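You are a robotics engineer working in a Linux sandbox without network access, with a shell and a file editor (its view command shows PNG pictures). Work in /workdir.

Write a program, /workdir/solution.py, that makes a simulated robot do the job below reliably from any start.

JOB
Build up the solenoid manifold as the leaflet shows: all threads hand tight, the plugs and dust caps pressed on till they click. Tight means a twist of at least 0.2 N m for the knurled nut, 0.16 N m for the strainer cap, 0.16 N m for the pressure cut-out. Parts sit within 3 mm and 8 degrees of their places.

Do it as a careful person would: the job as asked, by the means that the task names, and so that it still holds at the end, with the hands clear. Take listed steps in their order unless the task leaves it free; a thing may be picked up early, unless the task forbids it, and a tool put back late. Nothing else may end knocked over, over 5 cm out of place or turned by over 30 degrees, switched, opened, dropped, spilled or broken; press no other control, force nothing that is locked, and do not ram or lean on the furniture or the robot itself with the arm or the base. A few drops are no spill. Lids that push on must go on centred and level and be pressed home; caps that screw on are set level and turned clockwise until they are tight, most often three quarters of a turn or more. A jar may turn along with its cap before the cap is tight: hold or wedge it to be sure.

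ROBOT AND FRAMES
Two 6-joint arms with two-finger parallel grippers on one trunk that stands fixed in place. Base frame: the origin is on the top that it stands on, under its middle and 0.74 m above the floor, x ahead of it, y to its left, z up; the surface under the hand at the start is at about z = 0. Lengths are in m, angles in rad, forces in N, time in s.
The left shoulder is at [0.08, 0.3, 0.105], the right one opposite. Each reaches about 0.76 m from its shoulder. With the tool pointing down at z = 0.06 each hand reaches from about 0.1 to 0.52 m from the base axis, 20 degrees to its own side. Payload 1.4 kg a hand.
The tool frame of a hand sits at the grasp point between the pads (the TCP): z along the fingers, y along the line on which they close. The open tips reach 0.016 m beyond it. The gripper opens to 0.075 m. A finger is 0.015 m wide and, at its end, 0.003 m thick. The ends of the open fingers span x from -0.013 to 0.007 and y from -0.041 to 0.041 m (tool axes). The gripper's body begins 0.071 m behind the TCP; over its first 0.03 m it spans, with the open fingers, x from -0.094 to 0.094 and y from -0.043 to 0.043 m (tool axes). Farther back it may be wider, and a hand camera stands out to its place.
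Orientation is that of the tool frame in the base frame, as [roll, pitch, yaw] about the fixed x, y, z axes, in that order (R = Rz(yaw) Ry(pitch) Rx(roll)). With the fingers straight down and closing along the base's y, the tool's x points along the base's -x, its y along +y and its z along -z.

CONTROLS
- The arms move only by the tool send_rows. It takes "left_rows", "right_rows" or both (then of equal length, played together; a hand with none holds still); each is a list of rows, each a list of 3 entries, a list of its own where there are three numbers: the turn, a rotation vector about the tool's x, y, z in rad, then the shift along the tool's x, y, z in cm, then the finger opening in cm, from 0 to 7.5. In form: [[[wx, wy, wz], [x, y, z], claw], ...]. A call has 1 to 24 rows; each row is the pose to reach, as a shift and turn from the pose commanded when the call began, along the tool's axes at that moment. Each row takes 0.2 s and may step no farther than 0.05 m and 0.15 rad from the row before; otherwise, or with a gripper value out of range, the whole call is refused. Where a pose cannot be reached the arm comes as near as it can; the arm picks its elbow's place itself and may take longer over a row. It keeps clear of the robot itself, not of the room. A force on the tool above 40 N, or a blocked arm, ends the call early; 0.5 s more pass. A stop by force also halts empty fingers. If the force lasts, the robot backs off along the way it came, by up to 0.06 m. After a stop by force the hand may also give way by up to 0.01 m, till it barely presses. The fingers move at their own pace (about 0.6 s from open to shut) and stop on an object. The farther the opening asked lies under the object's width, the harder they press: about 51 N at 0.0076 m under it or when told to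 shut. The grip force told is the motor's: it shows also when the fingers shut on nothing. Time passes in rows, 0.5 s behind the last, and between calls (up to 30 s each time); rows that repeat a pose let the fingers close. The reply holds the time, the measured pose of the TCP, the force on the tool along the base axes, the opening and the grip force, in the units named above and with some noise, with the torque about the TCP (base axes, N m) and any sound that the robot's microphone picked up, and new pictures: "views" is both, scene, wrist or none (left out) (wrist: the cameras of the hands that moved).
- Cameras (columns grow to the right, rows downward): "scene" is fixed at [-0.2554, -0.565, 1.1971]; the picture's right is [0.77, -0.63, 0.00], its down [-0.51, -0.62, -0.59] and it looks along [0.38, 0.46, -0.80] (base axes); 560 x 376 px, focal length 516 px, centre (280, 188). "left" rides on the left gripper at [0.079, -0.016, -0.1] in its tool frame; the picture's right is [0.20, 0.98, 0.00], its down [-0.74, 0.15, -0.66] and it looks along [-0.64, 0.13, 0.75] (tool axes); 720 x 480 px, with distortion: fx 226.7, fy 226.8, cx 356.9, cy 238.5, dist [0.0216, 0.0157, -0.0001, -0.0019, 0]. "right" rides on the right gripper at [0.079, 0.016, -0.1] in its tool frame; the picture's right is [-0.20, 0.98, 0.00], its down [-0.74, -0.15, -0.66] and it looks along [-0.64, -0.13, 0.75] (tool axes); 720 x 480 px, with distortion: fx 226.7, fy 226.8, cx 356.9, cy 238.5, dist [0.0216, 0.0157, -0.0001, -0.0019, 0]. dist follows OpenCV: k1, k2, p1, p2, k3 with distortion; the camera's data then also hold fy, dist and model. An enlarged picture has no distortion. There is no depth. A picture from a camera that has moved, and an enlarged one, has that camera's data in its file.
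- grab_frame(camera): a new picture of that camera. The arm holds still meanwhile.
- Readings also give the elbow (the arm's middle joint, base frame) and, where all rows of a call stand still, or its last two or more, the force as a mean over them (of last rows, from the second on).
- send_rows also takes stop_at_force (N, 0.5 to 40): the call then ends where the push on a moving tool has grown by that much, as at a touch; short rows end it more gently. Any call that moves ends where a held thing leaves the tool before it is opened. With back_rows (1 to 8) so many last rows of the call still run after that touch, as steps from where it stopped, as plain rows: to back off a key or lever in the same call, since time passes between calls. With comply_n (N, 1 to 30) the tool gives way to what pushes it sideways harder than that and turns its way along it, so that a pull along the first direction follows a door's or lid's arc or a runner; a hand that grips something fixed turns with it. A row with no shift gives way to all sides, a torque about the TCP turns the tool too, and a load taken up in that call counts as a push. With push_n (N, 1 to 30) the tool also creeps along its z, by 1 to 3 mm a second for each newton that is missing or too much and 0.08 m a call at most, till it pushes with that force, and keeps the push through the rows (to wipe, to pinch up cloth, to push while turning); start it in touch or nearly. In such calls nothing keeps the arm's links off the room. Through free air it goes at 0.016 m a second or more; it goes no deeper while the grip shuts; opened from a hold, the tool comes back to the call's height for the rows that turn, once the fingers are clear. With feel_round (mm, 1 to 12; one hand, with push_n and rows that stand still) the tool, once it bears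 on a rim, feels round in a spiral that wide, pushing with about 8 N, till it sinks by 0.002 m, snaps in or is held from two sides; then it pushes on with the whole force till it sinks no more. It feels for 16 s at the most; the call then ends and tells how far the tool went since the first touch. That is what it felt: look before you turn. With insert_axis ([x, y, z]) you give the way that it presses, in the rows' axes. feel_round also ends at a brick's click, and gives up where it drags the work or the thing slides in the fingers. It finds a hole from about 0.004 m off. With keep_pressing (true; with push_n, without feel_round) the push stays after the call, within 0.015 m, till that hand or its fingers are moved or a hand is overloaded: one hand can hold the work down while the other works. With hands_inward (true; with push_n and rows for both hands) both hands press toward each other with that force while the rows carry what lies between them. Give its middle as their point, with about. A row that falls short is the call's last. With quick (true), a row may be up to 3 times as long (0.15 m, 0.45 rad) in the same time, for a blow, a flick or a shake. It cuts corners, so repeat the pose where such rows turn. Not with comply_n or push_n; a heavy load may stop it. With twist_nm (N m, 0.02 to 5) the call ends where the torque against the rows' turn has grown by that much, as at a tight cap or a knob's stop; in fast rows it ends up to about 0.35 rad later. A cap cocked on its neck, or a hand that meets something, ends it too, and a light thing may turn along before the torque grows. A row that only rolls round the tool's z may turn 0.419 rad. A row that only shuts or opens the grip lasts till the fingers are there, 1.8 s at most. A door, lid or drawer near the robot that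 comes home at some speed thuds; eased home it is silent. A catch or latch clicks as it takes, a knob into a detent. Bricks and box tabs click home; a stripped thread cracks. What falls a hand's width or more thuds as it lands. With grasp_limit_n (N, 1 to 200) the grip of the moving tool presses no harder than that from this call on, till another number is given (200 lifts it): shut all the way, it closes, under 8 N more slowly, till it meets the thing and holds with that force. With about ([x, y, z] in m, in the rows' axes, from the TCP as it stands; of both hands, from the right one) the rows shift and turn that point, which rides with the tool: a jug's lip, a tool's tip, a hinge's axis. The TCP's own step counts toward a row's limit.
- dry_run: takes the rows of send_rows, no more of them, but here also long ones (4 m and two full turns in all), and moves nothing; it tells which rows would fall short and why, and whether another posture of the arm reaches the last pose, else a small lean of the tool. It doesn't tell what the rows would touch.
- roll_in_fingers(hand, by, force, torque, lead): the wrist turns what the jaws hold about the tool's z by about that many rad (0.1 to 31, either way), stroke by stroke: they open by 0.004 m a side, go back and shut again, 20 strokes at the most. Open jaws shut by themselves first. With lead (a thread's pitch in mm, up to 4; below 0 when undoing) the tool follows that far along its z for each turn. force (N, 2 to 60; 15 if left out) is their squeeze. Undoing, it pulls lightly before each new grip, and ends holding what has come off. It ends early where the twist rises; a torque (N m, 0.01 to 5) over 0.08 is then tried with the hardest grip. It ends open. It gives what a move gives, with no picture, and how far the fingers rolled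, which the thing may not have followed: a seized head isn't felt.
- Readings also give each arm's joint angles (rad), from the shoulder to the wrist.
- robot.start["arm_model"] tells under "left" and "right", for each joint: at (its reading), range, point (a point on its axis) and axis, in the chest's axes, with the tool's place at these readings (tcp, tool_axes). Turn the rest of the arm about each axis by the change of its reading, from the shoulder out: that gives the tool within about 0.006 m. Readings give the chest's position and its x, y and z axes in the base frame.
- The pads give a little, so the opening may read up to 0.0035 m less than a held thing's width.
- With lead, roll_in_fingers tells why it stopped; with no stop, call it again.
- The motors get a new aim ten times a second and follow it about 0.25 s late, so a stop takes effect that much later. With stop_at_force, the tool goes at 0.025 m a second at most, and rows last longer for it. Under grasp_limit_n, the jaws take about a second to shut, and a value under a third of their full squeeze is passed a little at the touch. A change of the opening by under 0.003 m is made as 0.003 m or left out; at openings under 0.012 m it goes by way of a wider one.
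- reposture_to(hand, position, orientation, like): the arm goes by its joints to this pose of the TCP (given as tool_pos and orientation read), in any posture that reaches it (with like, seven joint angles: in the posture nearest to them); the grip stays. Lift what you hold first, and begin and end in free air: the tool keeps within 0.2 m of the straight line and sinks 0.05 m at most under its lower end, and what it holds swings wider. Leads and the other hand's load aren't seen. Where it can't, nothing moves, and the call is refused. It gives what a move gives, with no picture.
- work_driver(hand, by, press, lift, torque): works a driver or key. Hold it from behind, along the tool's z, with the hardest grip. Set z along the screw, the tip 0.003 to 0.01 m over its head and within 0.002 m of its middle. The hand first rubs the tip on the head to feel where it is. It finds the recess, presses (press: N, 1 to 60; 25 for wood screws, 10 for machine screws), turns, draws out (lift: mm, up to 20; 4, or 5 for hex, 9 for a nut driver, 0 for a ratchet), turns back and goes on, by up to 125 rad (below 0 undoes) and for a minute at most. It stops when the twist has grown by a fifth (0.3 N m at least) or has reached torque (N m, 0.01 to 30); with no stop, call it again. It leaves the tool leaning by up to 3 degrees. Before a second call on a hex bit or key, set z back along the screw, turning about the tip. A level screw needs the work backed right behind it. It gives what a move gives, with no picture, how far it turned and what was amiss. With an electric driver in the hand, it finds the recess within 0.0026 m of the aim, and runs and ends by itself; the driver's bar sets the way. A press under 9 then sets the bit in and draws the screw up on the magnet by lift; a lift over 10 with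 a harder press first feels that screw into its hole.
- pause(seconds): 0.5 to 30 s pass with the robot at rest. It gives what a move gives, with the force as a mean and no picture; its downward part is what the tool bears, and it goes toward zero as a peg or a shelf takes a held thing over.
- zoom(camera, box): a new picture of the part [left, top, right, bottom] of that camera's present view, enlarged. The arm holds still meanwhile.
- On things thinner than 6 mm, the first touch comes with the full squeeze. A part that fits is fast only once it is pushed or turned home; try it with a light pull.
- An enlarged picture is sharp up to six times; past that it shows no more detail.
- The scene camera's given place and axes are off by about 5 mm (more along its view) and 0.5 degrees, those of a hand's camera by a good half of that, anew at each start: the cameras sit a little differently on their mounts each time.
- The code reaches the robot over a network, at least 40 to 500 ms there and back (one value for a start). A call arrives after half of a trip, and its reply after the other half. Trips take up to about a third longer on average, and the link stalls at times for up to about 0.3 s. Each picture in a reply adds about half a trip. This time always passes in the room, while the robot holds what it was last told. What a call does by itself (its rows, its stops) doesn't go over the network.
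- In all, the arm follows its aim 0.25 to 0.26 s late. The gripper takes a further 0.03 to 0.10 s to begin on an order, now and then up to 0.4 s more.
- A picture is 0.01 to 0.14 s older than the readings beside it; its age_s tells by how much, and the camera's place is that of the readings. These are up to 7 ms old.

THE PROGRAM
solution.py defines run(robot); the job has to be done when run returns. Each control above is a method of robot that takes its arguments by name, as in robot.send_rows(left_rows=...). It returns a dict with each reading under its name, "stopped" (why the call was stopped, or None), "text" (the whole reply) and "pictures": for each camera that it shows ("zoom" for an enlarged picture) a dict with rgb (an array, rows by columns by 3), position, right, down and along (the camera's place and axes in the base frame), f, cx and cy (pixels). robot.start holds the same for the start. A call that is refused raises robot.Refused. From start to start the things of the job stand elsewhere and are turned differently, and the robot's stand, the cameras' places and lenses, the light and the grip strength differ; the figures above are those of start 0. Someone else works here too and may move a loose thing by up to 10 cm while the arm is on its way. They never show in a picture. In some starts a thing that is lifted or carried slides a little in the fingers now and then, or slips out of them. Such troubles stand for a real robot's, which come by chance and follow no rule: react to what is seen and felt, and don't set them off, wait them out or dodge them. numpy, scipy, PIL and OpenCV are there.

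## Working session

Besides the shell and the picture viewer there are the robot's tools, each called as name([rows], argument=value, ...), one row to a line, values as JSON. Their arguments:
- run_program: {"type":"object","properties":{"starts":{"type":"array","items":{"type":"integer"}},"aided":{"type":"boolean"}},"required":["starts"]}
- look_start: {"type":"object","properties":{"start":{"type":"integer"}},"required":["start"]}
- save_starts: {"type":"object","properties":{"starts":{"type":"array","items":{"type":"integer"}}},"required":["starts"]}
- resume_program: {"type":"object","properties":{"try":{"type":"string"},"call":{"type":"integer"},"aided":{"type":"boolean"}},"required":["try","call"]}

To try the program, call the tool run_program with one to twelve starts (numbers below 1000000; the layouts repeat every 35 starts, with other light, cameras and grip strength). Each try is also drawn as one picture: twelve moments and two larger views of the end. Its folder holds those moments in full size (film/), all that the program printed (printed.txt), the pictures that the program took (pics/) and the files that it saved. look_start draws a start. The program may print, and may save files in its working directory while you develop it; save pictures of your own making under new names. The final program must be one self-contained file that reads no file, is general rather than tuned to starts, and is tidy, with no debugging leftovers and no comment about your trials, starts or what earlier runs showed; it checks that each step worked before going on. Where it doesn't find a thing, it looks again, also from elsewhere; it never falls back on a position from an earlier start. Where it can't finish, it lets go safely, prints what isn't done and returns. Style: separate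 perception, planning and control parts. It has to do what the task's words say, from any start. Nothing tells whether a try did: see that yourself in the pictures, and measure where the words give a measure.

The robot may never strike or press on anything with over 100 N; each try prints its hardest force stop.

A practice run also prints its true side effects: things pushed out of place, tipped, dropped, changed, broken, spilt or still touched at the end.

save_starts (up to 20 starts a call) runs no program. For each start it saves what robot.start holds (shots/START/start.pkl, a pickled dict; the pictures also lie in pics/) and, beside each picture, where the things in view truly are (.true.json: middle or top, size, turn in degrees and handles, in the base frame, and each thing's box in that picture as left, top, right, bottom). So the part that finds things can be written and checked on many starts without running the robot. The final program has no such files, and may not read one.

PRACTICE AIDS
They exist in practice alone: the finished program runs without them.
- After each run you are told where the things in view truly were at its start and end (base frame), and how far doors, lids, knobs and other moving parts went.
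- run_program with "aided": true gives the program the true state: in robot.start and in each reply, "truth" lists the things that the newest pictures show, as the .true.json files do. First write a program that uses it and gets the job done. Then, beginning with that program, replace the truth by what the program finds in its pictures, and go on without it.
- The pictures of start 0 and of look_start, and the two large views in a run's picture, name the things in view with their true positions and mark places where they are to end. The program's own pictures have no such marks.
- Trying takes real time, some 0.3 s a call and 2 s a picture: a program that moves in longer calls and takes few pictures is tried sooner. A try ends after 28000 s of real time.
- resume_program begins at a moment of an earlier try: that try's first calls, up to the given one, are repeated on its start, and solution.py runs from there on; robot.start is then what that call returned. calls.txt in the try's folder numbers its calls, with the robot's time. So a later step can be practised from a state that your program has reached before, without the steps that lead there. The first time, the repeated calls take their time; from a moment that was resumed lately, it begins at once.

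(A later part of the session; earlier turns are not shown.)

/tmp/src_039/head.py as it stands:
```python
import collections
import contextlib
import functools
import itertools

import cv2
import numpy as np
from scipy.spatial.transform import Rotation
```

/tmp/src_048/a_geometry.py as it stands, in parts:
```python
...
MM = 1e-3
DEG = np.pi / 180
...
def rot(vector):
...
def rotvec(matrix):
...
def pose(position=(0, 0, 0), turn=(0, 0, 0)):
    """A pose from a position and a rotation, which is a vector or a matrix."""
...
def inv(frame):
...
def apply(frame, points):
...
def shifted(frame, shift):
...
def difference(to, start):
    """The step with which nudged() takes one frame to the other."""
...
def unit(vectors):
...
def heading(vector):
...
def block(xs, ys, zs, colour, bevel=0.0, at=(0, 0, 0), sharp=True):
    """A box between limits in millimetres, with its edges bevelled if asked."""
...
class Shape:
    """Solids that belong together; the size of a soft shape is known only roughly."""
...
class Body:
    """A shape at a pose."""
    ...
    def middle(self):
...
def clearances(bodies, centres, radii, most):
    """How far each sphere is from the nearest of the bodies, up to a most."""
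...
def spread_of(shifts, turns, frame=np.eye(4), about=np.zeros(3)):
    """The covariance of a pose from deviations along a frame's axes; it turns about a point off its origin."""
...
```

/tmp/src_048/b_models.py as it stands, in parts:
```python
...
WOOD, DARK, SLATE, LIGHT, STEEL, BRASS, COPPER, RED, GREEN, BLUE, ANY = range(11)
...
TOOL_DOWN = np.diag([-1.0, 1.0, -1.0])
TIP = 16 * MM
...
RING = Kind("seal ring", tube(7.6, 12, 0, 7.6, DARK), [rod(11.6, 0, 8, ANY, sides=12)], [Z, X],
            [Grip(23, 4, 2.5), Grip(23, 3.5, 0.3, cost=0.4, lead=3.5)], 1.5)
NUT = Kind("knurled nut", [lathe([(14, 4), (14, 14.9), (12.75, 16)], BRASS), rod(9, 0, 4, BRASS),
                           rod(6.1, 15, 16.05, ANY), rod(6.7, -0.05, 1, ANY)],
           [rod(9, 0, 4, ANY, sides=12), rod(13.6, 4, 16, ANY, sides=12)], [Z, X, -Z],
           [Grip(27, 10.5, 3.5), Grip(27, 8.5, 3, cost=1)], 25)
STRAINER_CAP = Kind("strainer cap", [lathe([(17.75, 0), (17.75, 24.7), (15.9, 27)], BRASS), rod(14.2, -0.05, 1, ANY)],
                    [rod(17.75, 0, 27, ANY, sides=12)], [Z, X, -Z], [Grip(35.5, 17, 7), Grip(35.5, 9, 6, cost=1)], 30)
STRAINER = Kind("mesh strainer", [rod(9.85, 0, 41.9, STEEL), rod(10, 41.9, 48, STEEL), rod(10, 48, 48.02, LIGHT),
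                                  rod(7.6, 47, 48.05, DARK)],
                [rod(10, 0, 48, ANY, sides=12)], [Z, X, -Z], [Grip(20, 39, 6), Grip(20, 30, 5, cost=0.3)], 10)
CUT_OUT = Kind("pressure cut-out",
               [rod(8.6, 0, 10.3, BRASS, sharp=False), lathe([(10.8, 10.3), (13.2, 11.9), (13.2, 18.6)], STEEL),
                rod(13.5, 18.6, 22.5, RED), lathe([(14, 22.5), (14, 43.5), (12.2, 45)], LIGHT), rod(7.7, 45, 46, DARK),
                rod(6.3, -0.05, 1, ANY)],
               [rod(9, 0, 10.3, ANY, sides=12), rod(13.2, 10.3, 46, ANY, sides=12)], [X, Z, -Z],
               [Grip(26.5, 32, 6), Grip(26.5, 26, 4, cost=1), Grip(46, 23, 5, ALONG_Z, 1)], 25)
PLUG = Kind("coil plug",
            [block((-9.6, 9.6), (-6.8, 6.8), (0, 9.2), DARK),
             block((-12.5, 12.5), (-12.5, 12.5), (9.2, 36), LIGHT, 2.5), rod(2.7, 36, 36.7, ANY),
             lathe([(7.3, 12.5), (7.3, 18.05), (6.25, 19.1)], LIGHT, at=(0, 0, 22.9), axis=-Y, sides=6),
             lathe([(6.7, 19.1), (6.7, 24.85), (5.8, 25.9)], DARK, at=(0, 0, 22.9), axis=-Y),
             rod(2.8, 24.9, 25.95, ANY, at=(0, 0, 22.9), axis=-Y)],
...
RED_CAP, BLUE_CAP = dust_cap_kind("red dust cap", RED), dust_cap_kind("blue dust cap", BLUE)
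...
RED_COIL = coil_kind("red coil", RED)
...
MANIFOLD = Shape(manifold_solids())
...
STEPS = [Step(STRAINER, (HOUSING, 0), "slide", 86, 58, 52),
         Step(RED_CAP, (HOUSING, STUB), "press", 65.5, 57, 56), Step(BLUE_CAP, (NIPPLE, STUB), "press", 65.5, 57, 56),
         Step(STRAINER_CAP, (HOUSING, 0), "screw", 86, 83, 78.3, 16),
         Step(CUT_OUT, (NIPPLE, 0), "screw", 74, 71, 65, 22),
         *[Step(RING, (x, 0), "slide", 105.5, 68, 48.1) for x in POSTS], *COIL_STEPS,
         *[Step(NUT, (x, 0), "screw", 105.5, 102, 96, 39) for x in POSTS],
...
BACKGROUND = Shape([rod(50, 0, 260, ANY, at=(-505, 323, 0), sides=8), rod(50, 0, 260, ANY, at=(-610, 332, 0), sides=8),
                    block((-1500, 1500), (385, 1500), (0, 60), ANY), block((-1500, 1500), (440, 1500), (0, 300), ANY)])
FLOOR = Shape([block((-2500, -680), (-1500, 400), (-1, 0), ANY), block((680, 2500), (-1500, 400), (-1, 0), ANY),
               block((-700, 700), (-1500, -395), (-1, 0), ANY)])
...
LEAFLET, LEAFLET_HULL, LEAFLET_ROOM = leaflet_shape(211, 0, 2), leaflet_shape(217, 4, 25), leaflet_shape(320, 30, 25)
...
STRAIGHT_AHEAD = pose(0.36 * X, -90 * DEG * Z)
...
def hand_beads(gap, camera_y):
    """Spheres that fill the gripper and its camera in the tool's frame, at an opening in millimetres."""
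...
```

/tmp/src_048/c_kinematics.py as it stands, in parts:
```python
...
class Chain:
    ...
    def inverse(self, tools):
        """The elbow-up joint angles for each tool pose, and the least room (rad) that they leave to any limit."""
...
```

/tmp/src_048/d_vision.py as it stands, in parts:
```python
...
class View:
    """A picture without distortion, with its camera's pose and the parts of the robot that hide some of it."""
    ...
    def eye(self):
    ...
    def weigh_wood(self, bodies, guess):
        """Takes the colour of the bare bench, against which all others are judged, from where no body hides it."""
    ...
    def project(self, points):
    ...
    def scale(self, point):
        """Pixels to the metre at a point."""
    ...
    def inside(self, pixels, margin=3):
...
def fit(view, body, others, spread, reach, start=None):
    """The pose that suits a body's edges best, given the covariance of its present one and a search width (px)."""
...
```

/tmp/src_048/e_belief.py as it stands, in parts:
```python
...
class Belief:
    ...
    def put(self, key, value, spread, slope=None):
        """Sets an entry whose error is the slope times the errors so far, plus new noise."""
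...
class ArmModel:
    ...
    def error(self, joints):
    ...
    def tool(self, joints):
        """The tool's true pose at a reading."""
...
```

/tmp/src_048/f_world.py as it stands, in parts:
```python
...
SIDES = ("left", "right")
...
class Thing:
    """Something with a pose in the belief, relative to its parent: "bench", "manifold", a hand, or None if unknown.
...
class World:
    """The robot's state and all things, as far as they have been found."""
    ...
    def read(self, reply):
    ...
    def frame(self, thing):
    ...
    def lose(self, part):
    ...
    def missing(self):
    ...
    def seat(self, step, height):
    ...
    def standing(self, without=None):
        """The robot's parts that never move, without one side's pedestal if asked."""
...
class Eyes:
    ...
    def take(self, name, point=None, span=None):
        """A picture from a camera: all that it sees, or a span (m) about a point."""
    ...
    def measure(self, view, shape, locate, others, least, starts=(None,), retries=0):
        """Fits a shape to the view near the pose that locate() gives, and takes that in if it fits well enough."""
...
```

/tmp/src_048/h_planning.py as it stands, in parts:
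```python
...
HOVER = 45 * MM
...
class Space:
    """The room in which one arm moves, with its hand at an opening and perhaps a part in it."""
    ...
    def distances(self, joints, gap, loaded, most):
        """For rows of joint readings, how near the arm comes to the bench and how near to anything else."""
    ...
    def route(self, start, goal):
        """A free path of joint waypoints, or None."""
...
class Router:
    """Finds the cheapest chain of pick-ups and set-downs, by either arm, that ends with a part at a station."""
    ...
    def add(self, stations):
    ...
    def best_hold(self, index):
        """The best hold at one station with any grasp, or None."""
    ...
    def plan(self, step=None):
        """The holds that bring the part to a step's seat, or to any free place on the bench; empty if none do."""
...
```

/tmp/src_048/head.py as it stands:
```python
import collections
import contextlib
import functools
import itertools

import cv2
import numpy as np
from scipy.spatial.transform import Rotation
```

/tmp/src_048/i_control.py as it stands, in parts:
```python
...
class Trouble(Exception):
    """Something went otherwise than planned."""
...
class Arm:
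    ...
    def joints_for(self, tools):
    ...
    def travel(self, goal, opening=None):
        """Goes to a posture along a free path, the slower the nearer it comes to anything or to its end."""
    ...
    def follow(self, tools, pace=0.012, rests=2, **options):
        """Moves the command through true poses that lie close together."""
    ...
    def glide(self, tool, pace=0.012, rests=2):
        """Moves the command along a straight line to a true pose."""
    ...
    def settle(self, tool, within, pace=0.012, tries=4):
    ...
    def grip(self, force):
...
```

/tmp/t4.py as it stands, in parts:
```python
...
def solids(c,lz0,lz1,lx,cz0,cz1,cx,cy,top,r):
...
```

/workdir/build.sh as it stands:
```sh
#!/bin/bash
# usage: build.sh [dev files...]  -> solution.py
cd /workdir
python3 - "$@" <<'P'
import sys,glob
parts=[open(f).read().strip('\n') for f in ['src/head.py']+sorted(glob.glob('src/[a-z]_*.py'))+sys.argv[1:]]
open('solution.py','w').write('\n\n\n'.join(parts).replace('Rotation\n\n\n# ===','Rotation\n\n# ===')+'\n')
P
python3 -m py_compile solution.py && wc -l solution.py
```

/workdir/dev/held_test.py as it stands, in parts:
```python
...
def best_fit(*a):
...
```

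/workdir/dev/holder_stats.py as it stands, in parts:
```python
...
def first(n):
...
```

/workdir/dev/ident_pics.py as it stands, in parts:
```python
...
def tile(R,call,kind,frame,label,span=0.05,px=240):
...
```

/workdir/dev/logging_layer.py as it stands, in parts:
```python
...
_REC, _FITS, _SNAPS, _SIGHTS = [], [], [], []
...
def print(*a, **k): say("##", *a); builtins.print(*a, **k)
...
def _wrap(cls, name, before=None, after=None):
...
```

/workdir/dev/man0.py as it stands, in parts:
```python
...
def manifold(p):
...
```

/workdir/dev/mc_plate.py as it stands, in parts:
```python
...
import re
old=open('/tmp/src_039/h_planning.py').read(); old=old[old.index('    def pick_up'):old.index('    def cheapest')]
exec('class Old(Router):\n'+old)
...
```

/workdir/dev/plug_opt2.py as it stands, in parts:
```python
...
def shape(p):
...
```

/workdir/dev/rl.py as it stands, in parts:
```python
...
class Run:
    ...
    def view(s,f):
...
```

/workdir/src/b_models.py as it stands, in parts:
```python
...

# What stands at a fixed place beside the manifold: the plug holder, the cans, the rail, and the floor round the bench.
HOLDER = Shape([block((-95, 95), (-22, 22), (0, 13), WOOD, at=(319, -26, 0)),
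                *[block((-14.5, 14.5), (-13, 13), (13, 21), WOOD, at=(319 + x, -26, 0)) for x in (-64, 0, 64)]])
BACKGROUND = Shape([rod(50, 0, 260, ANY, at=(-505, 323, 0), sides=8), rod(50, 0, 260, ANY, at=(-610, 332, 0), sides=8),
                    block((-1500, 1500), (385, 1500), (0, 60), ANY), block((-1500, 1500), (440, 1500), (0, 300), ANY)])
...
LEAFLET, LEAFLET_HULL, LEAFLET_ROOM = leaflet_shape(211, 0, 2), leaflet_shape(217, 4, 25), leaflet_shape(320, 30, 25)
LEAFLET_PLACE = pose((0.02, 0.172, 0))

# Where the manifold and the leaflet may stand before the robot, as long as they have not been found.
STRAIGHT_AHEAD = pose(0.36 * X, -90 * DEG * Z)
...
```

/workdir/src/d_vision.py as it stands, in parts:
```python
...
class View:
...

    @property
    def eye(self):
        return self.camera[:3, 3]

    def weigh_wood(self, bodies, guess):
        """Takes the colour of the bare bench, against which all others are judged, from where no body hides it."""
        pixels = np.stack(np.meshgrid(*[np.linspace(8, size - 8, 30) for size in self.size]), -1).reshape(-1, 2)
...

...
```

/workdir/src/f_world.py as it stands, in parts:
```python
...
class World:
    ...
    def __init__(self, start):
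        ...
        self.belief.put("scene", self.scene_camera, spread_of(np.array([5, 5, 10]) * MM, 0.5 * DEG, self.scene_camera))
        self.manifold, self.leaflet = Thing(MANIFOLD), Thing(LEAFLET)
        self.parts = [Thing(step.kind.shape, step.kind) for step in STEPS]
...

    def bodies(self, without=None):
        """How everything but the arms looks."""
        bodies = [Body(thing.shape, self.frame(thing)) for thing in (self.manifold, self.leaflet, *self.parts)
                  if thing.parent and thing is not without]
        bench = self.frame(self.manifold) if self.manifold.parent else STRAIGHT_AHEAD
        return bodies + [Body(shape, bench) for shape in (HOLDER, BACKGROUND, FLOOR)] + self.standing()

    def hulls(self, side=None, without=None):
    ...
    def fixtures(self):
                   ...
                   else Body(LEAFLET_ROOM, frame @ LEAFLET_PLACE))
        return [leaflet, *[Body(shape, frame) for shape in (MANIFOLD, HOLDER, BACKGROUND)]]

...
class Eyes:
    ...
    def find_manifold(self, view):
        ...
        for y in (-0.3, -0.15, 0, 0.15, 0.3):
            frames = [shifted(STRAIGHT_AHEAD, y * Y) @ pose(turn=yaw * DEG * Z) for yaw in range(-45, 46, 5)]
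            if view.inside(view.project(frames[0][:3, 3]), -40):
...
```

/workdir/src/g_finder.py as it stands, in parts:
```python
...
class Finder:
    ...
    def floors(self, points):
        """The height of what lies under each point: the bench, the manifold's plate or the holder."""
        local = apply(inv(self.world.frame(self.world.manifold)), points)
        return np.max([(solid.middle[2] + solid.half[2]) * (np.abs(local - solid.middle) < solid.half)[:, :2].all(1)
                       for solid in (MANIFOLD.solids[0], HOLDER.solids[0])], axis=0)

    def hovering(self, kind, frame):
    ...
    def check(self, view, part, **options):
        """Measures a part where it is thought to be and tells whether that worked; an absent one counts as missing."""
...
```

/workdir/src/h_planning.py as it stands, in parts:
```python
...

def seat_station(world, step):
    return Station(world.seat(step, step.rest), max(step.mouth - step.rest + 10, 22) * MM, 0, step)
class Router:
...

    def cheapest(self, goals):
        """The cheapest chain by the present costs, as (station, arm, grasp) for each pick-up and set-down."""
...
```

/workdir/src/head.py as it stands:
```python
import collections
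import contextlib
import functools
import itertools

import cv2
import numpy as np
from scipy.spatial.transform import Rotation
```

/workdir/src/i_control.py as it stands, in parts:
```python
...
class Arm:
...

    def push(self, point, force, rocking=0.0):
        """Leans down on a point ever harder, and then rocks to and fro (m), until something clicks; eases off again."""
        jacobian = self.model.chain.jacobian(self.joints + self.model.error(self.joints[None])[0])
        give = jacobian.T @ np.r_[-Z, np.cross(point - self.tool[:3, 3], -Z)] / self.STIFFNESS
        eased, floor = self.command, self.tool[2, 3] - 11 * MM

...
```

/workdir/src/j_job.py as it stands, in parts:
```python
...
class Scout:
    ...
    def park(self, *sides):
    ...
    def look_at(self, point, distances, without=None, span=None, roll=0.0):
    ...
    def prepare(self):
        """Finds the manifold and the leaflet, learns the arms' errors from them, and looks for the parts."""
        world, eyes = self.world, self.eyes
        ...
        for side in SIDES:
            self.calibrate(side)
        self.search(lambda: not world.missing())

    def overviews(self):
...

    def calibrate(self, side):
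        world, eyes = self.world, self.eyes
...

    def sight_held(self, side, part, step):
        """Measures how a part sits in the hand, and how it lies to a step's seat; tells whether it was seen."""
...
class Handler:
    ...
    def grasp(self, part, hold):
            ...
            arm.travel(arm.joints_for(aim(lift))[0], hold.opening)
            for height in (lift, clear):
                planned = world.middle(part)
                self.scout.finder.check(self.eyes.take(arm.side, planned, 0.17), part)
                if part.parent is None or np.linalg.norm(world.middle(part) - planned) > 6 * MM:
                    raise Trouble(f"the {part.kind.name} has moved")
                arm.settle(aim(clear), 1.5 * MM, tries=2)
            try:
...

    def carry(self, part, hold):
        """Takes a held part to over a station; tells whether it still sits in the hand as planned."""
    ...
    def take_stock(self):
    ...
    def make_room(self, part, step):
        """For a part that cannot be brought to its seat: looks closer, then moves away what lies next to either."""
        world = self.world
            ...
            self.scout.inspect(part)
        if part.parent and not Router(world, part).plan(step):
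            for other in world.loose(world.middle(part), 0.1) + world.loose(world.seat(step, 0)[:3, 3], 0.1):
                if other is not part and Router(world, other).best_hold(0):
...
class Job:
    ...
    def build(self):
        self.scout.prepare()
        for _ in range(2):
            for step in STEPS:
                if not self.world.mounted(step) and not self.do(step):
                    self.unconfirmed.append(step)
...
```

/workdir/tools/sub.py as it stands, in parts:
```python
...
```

```bash
cd /workdir && cat > dev/envelope.py <<'E'
__name__='x'
exec(open('/workdir/dev/holder_stats.py').read())
st=pickle.load(open('/workdir/shots/28/start.pkl','rb')); w=World(st); m=w.models['left']; ch=m.chain
print(ch.points.round(3).tolist(), ch.tool[:3,3].round(3))
R=Rotation.random(60000,random_state=1).as_matrix(); R=R[(R[:,2,2]<0.2)&(R[:,0,2]>0.2)]
for gap in (0,50):
  hb=hand_beads(gap,m.camera_y); low=((hb[:,:3]-TIP*Z)@R[:,2].T-hb[:,3:]).min(0)
  for z in (0.003,0.008,0.015,0.022,0.028,0.035,0.04):
    out=[]
    for lim in (0.1,0.25,0.42,0.7,1.01):
        Q=R[(low+z>0.001)&(np.abs(R[:,2,1])<lim)]; best=None
        for r in np.arange(0.78,0.55,-0.004) if len(Q) else []:
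            T=np.tile(np.eye(4),(len(Q),1,1)); T[:,:3,:3]=Q; T[:,:3,3]=np.array([0.06+r,0.3,z])-TIP*Q[:,:,2]
            J,room=ch.inverse(T)
            if room.max()>0.015: k=room.argmax(); best='%.0f t%.0f r%.0f'%(r/MM,np.arccos(-Q[k,2,2])/DEG,J[k,5]/DEG); break
        out.append(best)
    print(gap,z,out)
E
python3 dev/envelope.py
```

```text
[[0.06, 0.3, 0.064], [0.08, 0.3, 0.105], [0.08, 0.3, 0.369], [0.02, 0.3, 0.614], [-0.019, 0.3, 0.688], [0.02, 0.3, 0.723]] [0.064 0.3   0.854]
0 0.003 [None, '600 t16 r117', '636 t25 r-116', '704 t44 r-99', '744 t56 r-95']
0 0.008 ['684 t51 r-6', '692 t53 r10', '708 t55 r36', '744 t63 r58', '764 t69 r75']
0 0.015 ['696 t54 r-2', '708 t56 r24', '716 t58 r32', '744 t66 r61', '772 t71 r-91']
0 0.022 ['704 t56 r11', '716 t58 r17', '724 t61 r33', '756 t70 r51', '776 t75 r92']
0 0.028 ['712 t59 r10', '716 t60 r9', '736 t65 r25', '760 t72 r51', '780 t80 r85']
0 0.035 ['720 t61 r0', '728 t64 r23', '740 t66 r25', '764 t74 r49', '780 t82 r-91']
0 0.04 ['724 t63 r-2', '728 t64 r23', '744 t68 r25', '768 t76 r47', '780 t85 r91']
50 0.003 [None, None, None, None, None]
50 0.008 ['684 t51 r-6', '684 t51 r-6', '684 t51 r-6', '684 t51 r-6', '684 t51 r-6']
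50 0.015 ['696 t54 r-2', '708 t56 r24', '716 t58 r29', '716 t58 r29', '716 t58 r29']
50 0.022 ['704 t56 r11', '716 t58 r17', '724 t61 r33', '736 t64 r38', '736 t64 r38']
50 0.028 ['712 t59 r10', '716 t60 r9', '736 t65 r25', '760 t72 r51', '772 t74 r69']
50 0.035 ['720 t61 r0', '728 t64 r23', '740 t66 r25', '764 t74 r49', '780 t81 r65']
50 0.04 ['724 t63 r-2', '728 t64 r23', '744 t68 r25', '768 t76 r47', '780 t86 r61']
```

```bash
cd /workdir && cat > dev/far_stats.py <<'E'
import json,glob,os,numpy as np,collections
rows=collections.defaultdict(list)
for d in glob.glob('/workdir/shots/*'):
    n=int(os.path.basename(d)); T={}
    for f in glob.glob(d+'/pics/*.true.json'):
        for t in json.load(open(f))['things']:
            if 'centre' in t and t['centre'][2]<0.03 and t['name']!='plug holder': T[tuple(t['centre'])]=t
    far=sorted([(round(1000*min(np.hypot(c[0]-0.06,c[1]-s) for s in (0.3,-0.3))),t['name'].split()[-1][:5]+('S' if 'strainer cap'==t['name'] else ''),round(t['yaw']-np.degrees(np.arctan2(c[1]-np.sign(c[1])*0.3,c[0]-0.06))) if 'valve' in t['name'] else '') for c,t in T.items()],key=lambda x:-x[0])
    rows[n%35].append((n,far))
print({k:max(f[0][0] for n,f in v) for k,v in sorted(rows.items())})
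for k,v in sorted(rows.items()):
    for n,f in sorted(v):
        if f[0][0]>640 or k==28: print(k,n,[x for x in f if x[0]>620])
E
python3 dev/far_stats.py; cat > /tmp/m28.py <<'E'
__name__='x'
exec(open('/workdir/dev/holder_stats.py').read())
for n in (28,63,98,133,168,203,238,273,308):
    w,E,v,ok=first(n); f=w.frame(w.manifold); print(n,ok,(f[:2,3]/MM).round(),round(heading(f[:,0])/DEG), 'red cap seat r', round(np.linalg.norm(w.seat(STEPS[1],0)[:2,3]-(0.06,0.3))/MM), 'housing', round(np.linalg.norm(w.seat(STEPS[0],0)[:2,3]-(0.06,0.3))/MM))
E
python3 /tmp/m28.py
```

```text
{0: 480, 1: 555, 2: 612, 3: 539, 4: 544, 5: 477, 6: 546, 7: 505, 8: 536, 9: 572, 10: 564, 11: 617, 12: 615, 13: 609, 14: 490, 15: 500, 16: 591, 17: 509, 18: 529, 19: 626, 20: 538, 21: 519, 22: 552, 23: 628, 24: 608, 25: 516, 26: 509, 27: 585, 28: 720, 29: 523, 30: 479, 31: 537}
28 28 [(720, 'coil', 132), (681, 'capS', '')]
28 63 [(720, 'coil', 132), (681, 'capS', '')]
28 98 [(720, 'coil', 132), (681, 'capS', '')]
28 133 [(720, 'coil', 132), (681, 'capS', '')]
28 168 [(720, 'coil', 132), (681, 'capS', '')]
28 203 [(720, 'coil', 132), (681, 'capS', '')]
28 238 [(720, 'coil', 132), (681, 'capS', '')]
28 273 [(720, 'coil', 132), (681, 'capS', '')]
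28 308 [(720, 'coil', 132), (681, 'capS', '')]
28 True [410. 185.] -133 red cap seat r 498 housing 450
63 True [411. 196.] -133 red cap seat r 498 housing 452
98 True [399. 200.] -133 red cap seat r 487 housing 441
133 True [409. 196.] -132 red cap seat r 496 housing 449
168 True [406. 185.] -133 red cap seat r 494 housing 446
203 True [410. 179.] -133 red cap seat r 500 housing 452
238 True [399. 201.] -133 red cap seat r 487 housing 440
273 True [409. 175.] -132 red cap seat r 498 housing 449
308 True [421. 181.] -133 red cap seat r 510 housing 462
```

```bash
cd /workdir && cp -r src /tmp/src_050 && ls runs/050_start27/pics | sort -n | head -40 | tr '\n' ' '; cat runs/050_start27/pics/$(ls runs/050_start27/pics | sort -n | grep zoom.json | head -1); cat > dev/hpics.py <<'E'
exec(open('/workdir/dev/mk.py').read())
def pics_of(d,count=60):
    for f in sorted(glob.glob(d+'/pics/*_zoom.png'),key=lambda f:int(os.path.basename(f).split('_')[0]))[:count]:
        j=json.load(open(f[:-3]+'json')); yield f,dict(j,rgb=np.array(Image.open(f).convert('RGB')))
E
cat > /tmp/h1.py <<'E'
exec(open('/workdir/dev/hpics.py').read())
ims=[]
for f,p in pics_of('/workdir/runs/050_start27',70):
    v=View(p); c=np.array([0.319,-0.638,0.011]); px=v.project(c)
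    if v.inside(px,80) and v.scale(c)>800: ims.append(v.rgb); print(f[-12:],round(v.scale(c)),end='; ')
mont(ims[:6],'/workdir/pics/a.png',3,520)
E
python3 /tmp/h1.py
```

```text
000_left.json 000_left.png 000_right.json 000_right.png 000_scene.json 000_scene.png 004_zoom.json 004_zoom.png 005_zoom.json 005_zoom.png 006_zoom.json 006_zoom.png 009_zoom.json 009_zoom.png 012_zoom.json 012_zoom.png 015_zoom.json 015_zoom.png 017_zoom.json 017_zoom.png 018_zoom.json 018_zoom.png 019_zoom.json 019_zoom.png 020_zoom.json 020_zoom.png 021_zoom.json 021_zoom.png 022_zoom.json 022_zoom.png 023_zoom.json 023_zoom.png 024_zoom.json 024_zoom.png 025_zoom.json 025_zoom.png 026_zoom.json 026_zoom.png 028_zoom.json 028_zoom.png {"position": [-0.3216, -0.9462, 0.7908], "right": [0.7842, -0.6206, 0.0], "down": [-0.3919, -0.4953, -0.7753], "along": [0.4811, 0.608, -0.6316], "f": 450.5, "cx": 280.0, "cy": 188.0, "age_s": 0.086}025_zoom.png 1368; 052_zoom.png 2658; 053_zoom.png 2734; 055_zoom.png 2734; 097_zoom.png 888; 
```

View /workdir/pics/a.png

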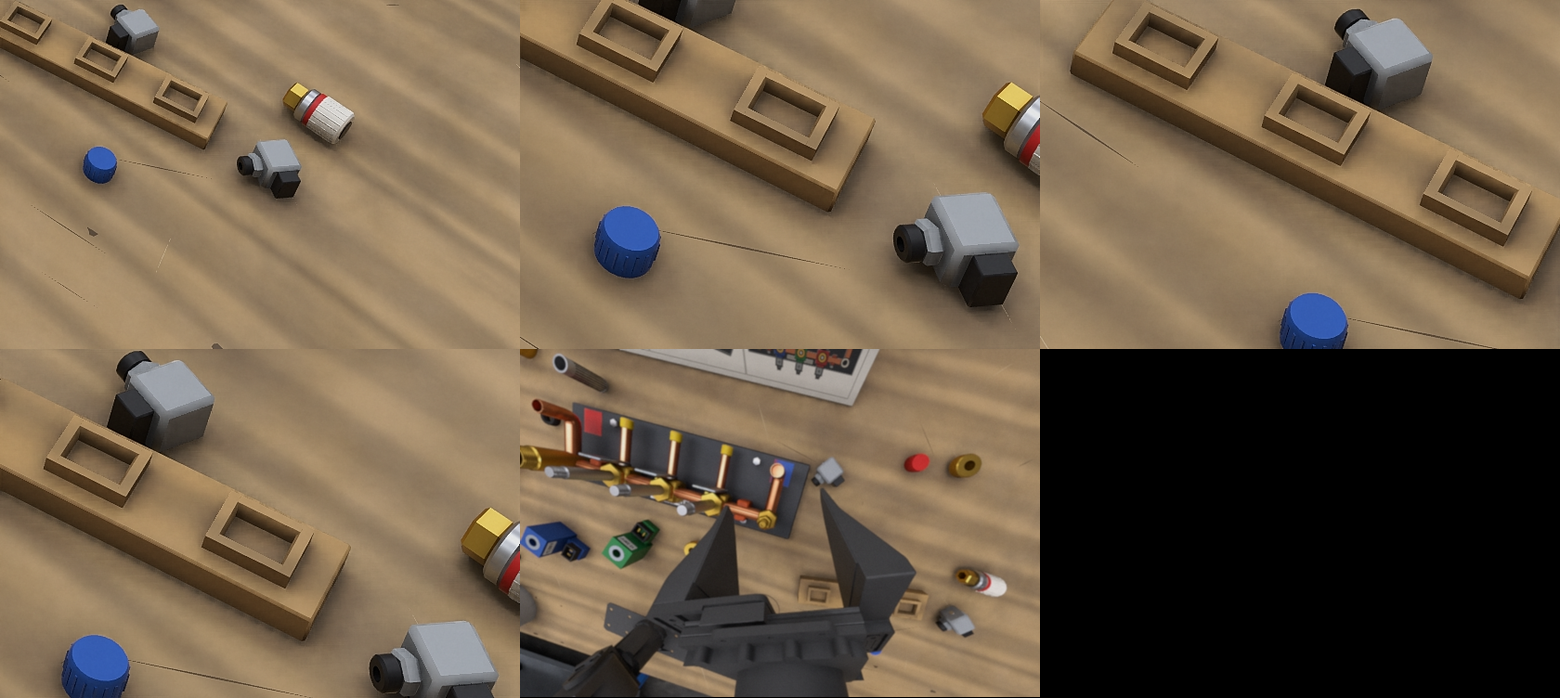

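```bash
cd /workdir && cat > /tmp/h2.py <<'E'
exec(open('/workdir/dev/hpics.py').read())
def holder(p,c=WOOD):
    L,W,H,T,S,ox,oy,ix,iy=p
    walls=[((-ox,-ix),(-oy,oy)),((ix,ox),(-oy,oy)),((-ox,ox),(iy,oy)),((-ox,ox),(-oy,-iy))]
    return Shape([block((-L,L),(-W,W),(0,H),c),*[block(xs,ys,(H,T),c,at=(x,0,0)) for x in (-S,0,S) for xs,ys in walls]])
V=[]
for f,p in pics_of('/workdir/runs/050_start27',70):
    if f[-12:-9] in ('053','052'): v=View(p); v.weigh_wood([],v.wood); V.append(v)
F=pose((0.319,-0.638,0),-75*DEG*Z); sp=spread_of([.02,.02,.006],[.5*DEG,.5*DEG,3*DEG])
p=np.array([95,22,13,21,60,16.5,13,12,8.5])
starts=[shifted(F,(x*MM,y*MM,0)) for x in range(-16,17,4) for y in range(-16,17,4)]
b=best_fit(V[1],Body(holder(p),F),[],sp,20,0.9,starts); print(b.quality,difference(b.frame,F)); G=b.frame
def score(p):
    r=[fit(v,Body(holder(p),F),[],sp,6,G) for v in V]; return np.mean([x.quality for x in r]),r[1].frame
best,G=score(p)
for st in (1.5,0.7,0.7,0.35):
    for k in range(2,9):
        for s in (1,-1):
            while True:
                q=p.copy(); q[k]+=s*st; sc,g=score(q)
                if sc>best+0.002: best,p,G=sc,q,g
                else: break
    print(best,p)
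ims=[]
for v in V:
    r=fit(v,Body(holder(p),F),[],sp,6,G); im=cv2.resize(v.rgb,None,fx=2,fy=2)
    for px,s in zip(r.pixels,r.seen): cv2.circle(im,tuple(np.int32(px*2+1)),2,(int(255*(1-s)),int(255*s),0),-1)
    ims.append(im); print(r.quality,fit(v,Body(holder(p,ANY),F),[],sp,6,G).quality)
mont(ims,'/workdir/pics/a.png',2,700)
E
time python3 /tmp/h2.py
```

```text
0.33623396290252217 [ 0.0034 -0.0052 -0.0031 -0.0031  0.0088  0.0057]
0.29591729858521154 [95.  22.  11.5 21.  60.  15.  13.  10.5  8.5]
0.31304538232916956 [95.  22.  11.5 21.  60.7 15.7 13.   9.8  8.5]
0.31304538232916956 [95.  22.  11.5 21.  60.7 15.7 13.   9.8  8.5]
0.31304538232916956 [95.  22.  11.5 21.  60.7 15.7 13.   9.8  8.5]
0.2777371526523802 0.4904150580993722
0.34737445995607913 0.6486947522354712
real	0m9.757s
user	0m9.879s
sys	0m0.208s
```

View /workdir/pics/a.png

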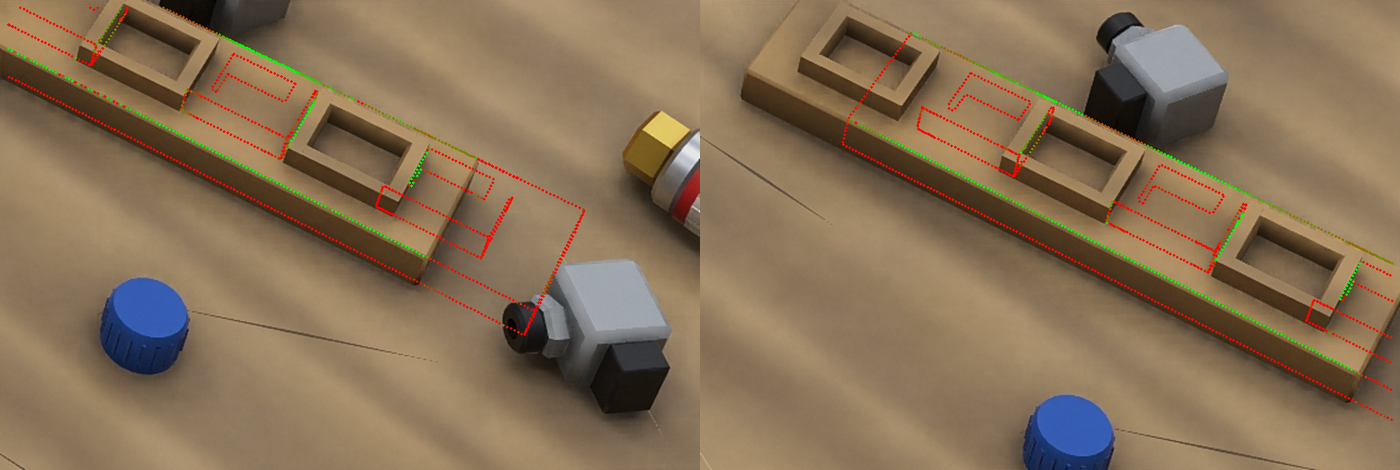

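```bash
cd /workdir && sed -i 's/^F=pose((0.319,-0.638,0),-75\*DEG\*Z);/F=pose((0.3224,-0.6432,-0.003),-75*DEG*Z)@pose((-0.029,0,0));/; s/range(-16,17,4)/range(-4,5,2)/g; s/def holder(p,c=WOOD)/def holder(p,c=ANY)/; s/holder(p,ANY)/holder(p,WOOD)/; s/np.mean(\[x.quality for x in r\])/np.mean([x.seen.mean() for x in r])/; s/^p=np.array.*/p=np.array([95,22,13,21,63,16.5,12.5,12.5,8.5])/' /tmp/h2.py && time python3 /tmp/h2.py
```

```text
0.6858571882445894 [-0.0029  0.0048  0.0007  0.0043 -0.009   0.0097]
0.7882453 [95.  22.  14.5 21.  66.  16.5 12.5 12.5 11.5]
0.7882453 [95.  22.  14.5 21.  66.  16.5 12.5 12.5 11.5]
0.7882453 [95.  22.  14.5 21.  66.  16.5 12.5 12.5 11.5]
0.8026854 [95.   22.   14.85 21.35 66.   16.5  12.5  12.5  11.5 ]
0.724607997276553 0.47314554240086665
0.7048871348596115 0.454146638459266
real	0m7.362s
user	0m7.373s
sys	0m0.206s
```

View /workdir/pics/a.png

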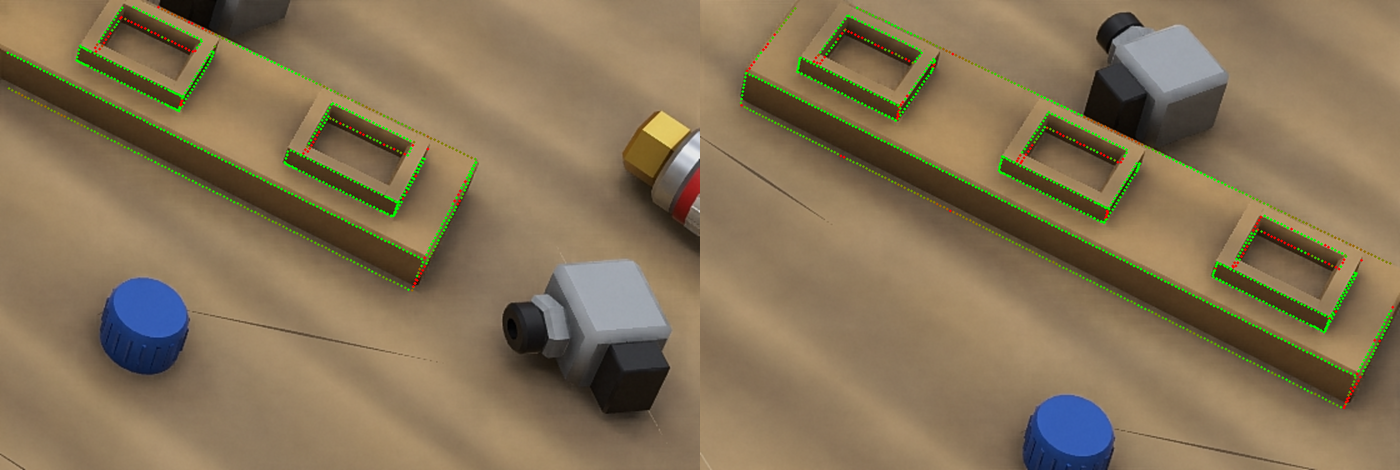

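```bash
cd /workdir && cat > /tmp/edit1.py <<'E'
import sys; sys.path.insert(0,'tools')
from sub import sub, between
B,F,G,H,I,J=['src/%s.py'%n for n in ('b_models','f_world','g_finder','h_planning','i_control','j_job')]
sub(B,'''# What stands at a fixed place beside the manifold: the plug holder, the cans, the rail, and the floor round the bench.
HOLDER = Shape([block((-95, 95), (-22, 22), (0, 13), WOOD, at=(319, -26, 0)),
                *[block((-14.5, 14.5), (-13, 13), (13, 21), WOOD, at=(319 + x, -26, 0)) for x in (-64, 0, 64)]])
''','''# What lies round the work, seen from the manifold: the cans, the rail, and the floor beyond the bench.
''')
sub(B,'''LEAFLET_PLACE = pose((0.02, 0.172, 0))

''','''

def holder_solids(colour):
    """The plug holder: a bar with three collars."""
    walls = [((-16.3, -12.3), (-13.3, 13.3)), ((12.3, 16.3), (-13.3, 13.3)), ((-16.3, 16.3), (9.5, 13.3)),
             ((-16.3, 16.3), (-13.3, -9.5))]
    return [block((-95, 95), (-22, 22), (0, 14.3), colour),
            *[block(xs, ys, (14.3, 21.3), colour, at=(x, 0, 0)) for x in (-66, 0, 66) for xs, ys in walls]]


# The holder has the bench's colour, so it is told by its relief alone.
HOLDER = Shape(holder_solids(WOOD))
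HOLDER_RELIEF = Shape([*holder_solids(ANY), block((-135, 135), (-62, 62), (-1, 0), ANY, sharp=False)])

# About where the leaflet and the holder stand, seen from the manifold.
LEAFLET_PLACE, HOLDER_PLACE = pose((0.02, 0.172, 0)), pose((0.32, -0.03, 0))

''')
sub(F,"self.manifold, self.leaflet = Thing(MANIFOLD), Thing(LEAFLET)","self.manifold, self.leaflet, self.holder = Thing(MANIFOLD), Thing(LEAFLET), Thing(HOLDER)")
sub(F,'''        bodies = [Body(thing.shape, self.frame(thing)) for thing in (self.manifold, self.leaflet, *self.parts)
                  if thing.parent and thing is not without]
        bench = self.frame(self.manifold) if self.manifold.parent else STRAIGHT_AHEAD
        return bodies + [Body(shape, bench) for shape in (HOLDER, BACKGROUND, FLOOR)] + self.standing()
''','''        things = [thing for thing in (self.manifold, self.leaflet, self.holder, *self.parts) if thing is not without]
        bench = self.frame(self.manifold) if self.manifold.parent else STRAIGHT_AHEAD
        return [*self.found(*things), Body(BACKGROUND, bench), Body(FLOOR, bench), *self.standing()]
''')
sub(F,'''    def bodies(self, without=None):
''','''    def found(self, *things):
        """The bodies of those of the things that have been found."""
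        return [Body(thing.shape, self.frame(thing)) for thing in things if thing.parent]

    def bodies(self, without=None):
''')
sub(F,"return [leaflet, *[Body(shape, frame) for shape in (MANIFOLD, HOLDER, BACKGROUND)]]","return [leaflet, *self.found(self.manifold, self.holder), Body(BACKGROUND, frame)]")
sub(F,"range(-45, 46, 5)","range(-60, 61, 5)")
open(F,'a').write('''
    def find_holder(self, view):
        """Looks for the plug holder beside the manifold; tells whether it was found."""
        world, holder = self.world, self.world.holder
        world.put(holder, "manifold", HOLDER_PLACE, spread_of([0.04, 0.04, 1 * MM], [DEG, DEG, 10 * DEG]))
        starts = [world.frame(holder) @ pose((x * MM, y * MM, 0), yaw * DEG * Z)
                  for x, y, yaw in itertools.product(range(-60, 61, 20), range(-60, 61, 20), range(-20, 21, 5))]
        if not self.measure(view, HOLDER_RELIEF, lambda: world.pose(holder), world.bodies(holder), 0.6, starts):
            holder.parent = None
        return holder.parent is not None
''')
sub(G,'''        local = apply(inv(self.world.frame(self.world.manifold)), points)
        return np.max([(solid.middle[2] + solid.half[2]) * (np.abs(local - solid.middle) < solid.half)[:, :2].all(1)
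                       for solid in (MANIFOLD.solids[0], HOLDER.solids[0])], axis=0)
''','''        heights = np.zeros(len(points))
        for body in self.world.found(self.world.manifold, self.world.holder):
            base, local = body.shape.solids[0], apply(inv(body.frame), points)
            heights[(np.abs(local - base.middle) < base.half)[:, :2].all(1)] = base.middle[2] + base.half[2]
        return heights
''')
sub(H,'''def seat_station(world, step):''','''# The poses of the shut fingers over and on a part's far edge, and the shift by which they draw it in.
Rake = collections.namedtuple("Rake", "side over tool pull")


def rakes(side, corners, pull):
    """Ways to lay the flat of the shut fingers on the far edge of a hull, the steepest first."""
    for tilt, hand in itertools.product(range(30, 67, 3), (-1, 1)):
        turn = rot(heading(-pull) * Z) @ rot(-tilt * DEG * Y) @ TOOL_DOWN @ rot(-hand * 90 * DEG * Z)
        depths = corners @ turn @ unit(np.array([0, hand, 0.2]))
        edge = corners[depths < depths.min() + 1 * MM].mean(0)
        tool = pose(edge, turn) @ pose(np.array([3, -4.7 * hand, 10]) * MM - TIP * Z)
        yield Rake(side, shifted(tool, 0.03 * Z + 0.015 * unit(pull)), tool, pull)


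def seat_station(world, step):''')
sub(H,'''    def cheapest(self, goals):''','''    def rake(self):
        """A way to draw a part that lies too far out to where it can be gripped, or None."""
        corners = apply(self.here.frame, self.kind.hull.corners)
        for space, swing, length in itertools.product(self.spaces, (0, -20, 20), (0.1, 0.07, 0.13, 0.04)):
            inward = (space.model.foot[:3, 3] - corners.mean(0)) * (1, 1, 0)
            pull = length * rot(swing * DEG * Z) @ unit(inward)
            shifts = np.linspace(0 * pull, pull, 12)
            track = np.concatenate(corners + shifts[1:, None])
            if np.linalg.norm(inward) < 0.55 or clearances(space.obstacles, track, 0 * track[:, 0], 0.01).min() < 0:
                continue
            for rake in rakes(space.model.side, corners, pull):
                joints, room = space.model.inverse(np.array([rake.over, *[shifted(rake.tool, way) for way in shifts]]))
                if room.min() > 0.06 and np.min(space.distances(joints, 0, False, 0.012)) > 1 * MM:
                    self.add([self.here._replace(frame=shifted(self.here.frame, pull))])
                    if self.best_hold(len(self.stations) - 1):
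                        return rake
                    break
        return None

    def cheapest(self, goals):''')
sub(I,'''    def push(self, point, force, rocking=0.0):
        """Leans down on a point ever harder, and then rocks to and fro (m), until something clicks; eases off again."""
        jacobian = self.model.chain.jacobian(self.joints + self.model.error(self.joints[None])[0])
        give = jacobian.T @ np.r_[-Z, np.cross(point - self.tool[:3, 3], -Z)] / self.STIFFNESS
''','''    def give(self, point):
        """How far the joints' commands have to lead for each newton with which the hand presses down at a point."""
        return self.jacobian.T @ np.r_[-Z, np.cross(point - self.tool[:3, 3], -Z)] / self.STIFFNESS

    def drag(self, tool, shift, force):
        """Presses down with about a force at a true pose, keeps that up through a shift, and lifts off."""
        lead = self.lead
        self.lead = lead + force * self.give(self.tool[:3, 3])
        self.follow([tool], 0.006)
        self.glide(shifted(tool, shift), 0.006)
        self.lead = lead
        self.follow([shifted(tool, shift + HOVER * Z)])

    def push(self, point, force, rocking=0.0):
        """Leans down on a point ever harder, and then rocks to and fro (m), until something clicks; eases off again."""
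        jacobian, give = self.jacobian, self.give(point)
''')
sub(I,'''    @property
    def gap(self):''','''    @property
    def jacobian(self):
        return self.model.chain.jacobian(self.joints + self.model.error(self.joints[None])[0])

    @property
    def gap(self):''')
sub(J,'"""Finds the manifold and the leaflet, learns the arms\' errors from them, and looks for the parts."""','"""Finds the manifold and what stands by it, learns the arms\' errors from it, and looks for the parts."""')
sub(J,'''            self.calibrate(side)
        self.search(''','''            self.calibrate(side)
        any(map(eyes.find_holder, self.holder_views()))
        self.search(''')
sub(J,'''    def calibrate(self, side):''','''    def holder_views(self):
        """Pictures of the bench beside the manifold: by the scene camera, and by a hand from two sides."""
        place = (self.world.frame(self.world.manifold) @ HOLDER_PLACE)[:3, 3]
        self.park(*SIDES)
        yield self.eyes.take("scene", place, 0.5)
        yield from filter(None, (self.look_at(place, self.FAR, span=0.6, roll=roll) for roll in (0, 1.5)))

    def calibrate(self, side):''')
sub(J,'''    def sight_held(self, side, part, step):''','''    def glance(self, side, part):
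        """Measures a part from where a hand is and gives the correction; one that has plainly moved is trouble."""
        planned = self.world.middle(part)
        self.finder.check(self.eyes.take(side, planned, 0.17), part)
        if part.parent is None or np.linalg.norm(self.world.middle(part) - planned) > 6 * MM:
            raise Trouble(f"the {part.kind.name} has moved")
        return self.world.middle(part) - planned

    def sight_held(self, side, part, step):''')
sub(J,'''            for height in (lift, clear):
                planned = world.middle(part)
                self.scout.finder.check(self.eyes.take(arm.side, planned, 0.17), part)
                if part.parent is None or np.linalg.norm(world.middle(part) - planned) > 6 * MM:
                    raise Trouble(f"the {part.kind.name} has moved")
''','''            for _ in range(2):
                self.scout.glance(arm.side, part)
''')
sub(J,'''    def carry(self, part, hold):''','''    def rake_in(self, part, rake):
        """Draws a part nearer with the shut fingers; it then has to be found afresh."""
        arm = self.scout.arm(rake.side)
        arm.grip(30)
        arm.travel(arm.joints_for(rake.over)[0])
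        tool = shifted(rake.tool, self.scout.glance(arm.side, part))
        arm.settle(shifted(tool, 6 * MM * Z), 2 * MM, tries=2)
        self.world.lose(part)
        part.last_place += rake.pull
        arm.drag(tool, rake.pull, 5)

    def carry(self, part, hold):''')
sub(J,'''        """For a part that cannot be brought to its seat: looks closer, then moves away what lies next to either."""''','''        """For a part that cannot be brought to its seat: looks closer, then rakes it in or clears what is next to either."""''')
sub(J,'''        if part.parent and not Router(world, part).plan(step):
            for other''','''        if not part.parent or Router(world, part).plan(step):
            return
        if rake := part.parent == "bench" and Router(world, part).rake():
            self.rake_in(part, rake)
        else:
            for other''')
sub(J,'''"""For a part that cannot be brought to its seat: looks closer, then rakes it in or clears what is next to either."""''','''"""For a part that cannot be brought to its seat: looks closer, then rakes it in or clears away a neighbour."""''')
E
python3 /tmp/edit1.py && awk 'length>120 {print FILENAME": "FNR}' src/*.py; cat > /tmp/t28b.py <<'E'
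src=open('/workdir/dev/t28.py').read().split('for p,st in')[0]; exec(src)
for p in (cap,red):
    t=time.time(); r=Router(w,p).rake(); print(p.kind.name,r and (r.side,(r.tool[:3,3]/MM).round(),np.arccos(-r.tool[2,2])/DEG,r.tool[2,1].round(2),r.pull.round(3),w.models['left'].inverse(r.tool[None])[0].round(2)),time.time()-t)
    hb=hand_beads(0,16); print(' own',clearances([Body(p.kind.hull,inv(r.tool)@w.frame(p))],hb[:,:3],hb[:,3],0.02).min()/MM)
    w.gaps['left']=0; path=Space(w,'left',0).route(w.joints['left'],w.models['left'].inverse(r.over[None])[0][0]); print(path is not None and len(path), time.time()-t)
for kind in (RING,NUT,PLUG,CUT_OUT,RED_CAP,STRAINER):
    out=[]
    for rr in (0.64,0.67,0.70,0.72,0.74):
        p=place(kind,0.06+rr*np.cos(0.7),0.3+rr*np.sin(0.7),20); R=Router(w,p); h=R.best_hold(0); r=R.rake(); out.append((rr,bool(h),r and round(np.arccos(-r.tool[2,2])/DEG))); p.parent=None
    print(kind.name,out)
E
python3 /tmp/t28b.py | tail -12
```

```text
strainer cap ('left', array([754., 353.,  34.]), np.float64(50.99999999999999), np.float64(0.78), array([-0.07 , -0.005,  0.   ]), array([[-0.  ,  1.13,  0.78,  0.32,  1.62, -1.53]])) 0.12724590301513672
 own -0.4271310151286671
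2 0.17104864120483398
red coil ('left', array([734., 586.,  47.]), np.float64(63.0), np.float64(-0.89), array([-0.091, -0.041,  0.   ]), array([[-0.47,  1.21,  0.73,  0.07,  1.53,  1.55]])) 0.036454200744628906
 own 0.29717979909134284
2 0.07634663581848145
seal ring [(0.64, True, 36), (0.67, False, 45), (0.7, False, 54), (0.72, False, 60), (0.74, False, None)]
knurled nut [(0.64, True, 39), (0.67, False, 45), (0.7, False, 54), (0.72, False, 60), (0.74, False, 66)]
coil plug [(0.64, True, 39), (0.67, False, 48), (0.7, False, 57), (0.72, False, 63), (0.74, False, 66)]
pressure cut-out [(0.64, True, 39), (0.67, True, 48), (0.7, False, 57), (0.72, False, 63), (0.74, False, None)]
red dust cap [(0.64, True, 36), (0.67, True, 45), (0.7, False, 54), (0.72, False, 60), (0.74, False, 66)]
mesh strainer [(0.64, True, 39), (0.67, True, 45), (0.7, True, 54), (0.72, False, 60), (0.74, False, 66)]
```

```bash
cd /workdir && cat > dev/rake_test.py <<'E'
def _held(self, r, t, view):
    f = self.world.belief.values[self.world.holder]
    print("holder", view.name, r, "q%.2f n%d" % (_FITS[-1]["quality"], _FITS[-1]["count"]), (f[:3, 3] / MM).round(), (rotvec(f) / DEG).round(1), "cpu %.0f" % t)
_wrap(Eyes, "find_holder", after=_held)
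_wrap(Handler, "rake_in", before=lambda self, part, rake: print("rake", part.kind.name, (self.world.middle(part) / MM).round(), "tilt %.0f" % (np.arccos(-rake.tool[2, 2]) / DEG), (rake.pull / MM).round(), self.scout.robot.n))
def _build(self):
    world, search = self.world, self.scout.search
    self.scout.search = lambda *a, **k: None
    self.scout.prepare()
    self.scout.search = search
    if heading(world.frame(world.manifold)[:, 0]) > -120 * DEG:
        self.scout.eyes.find_holder(list(itertools.islice(self.scout.holder_views(), 2))[-1])
        return
    search(lambda: not world.missing())
    for kind in (STRAINER_CAP, RED_COIL):
        part = next(p for p in world.parts if p.kind is kind)
        for _ in range(4):
            with contextlib.suppress(Trouble):
                self.handler.take_stock()
                if Router(world, part).best_hold(0): break
                self.handler.make_room(part, next(s for s in STEPS if s.kind is kind))
        print(kind.name, part.parent and (world.middle(part) / MM).round(), part.parent and world.frame(part)[2, 2].round(2))
Job.build = _build
Job.finish = lambda self: None
E
./build.sh dev/logging_layer.py dev/rake_test.py
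```

```text
2928 solution.py
```

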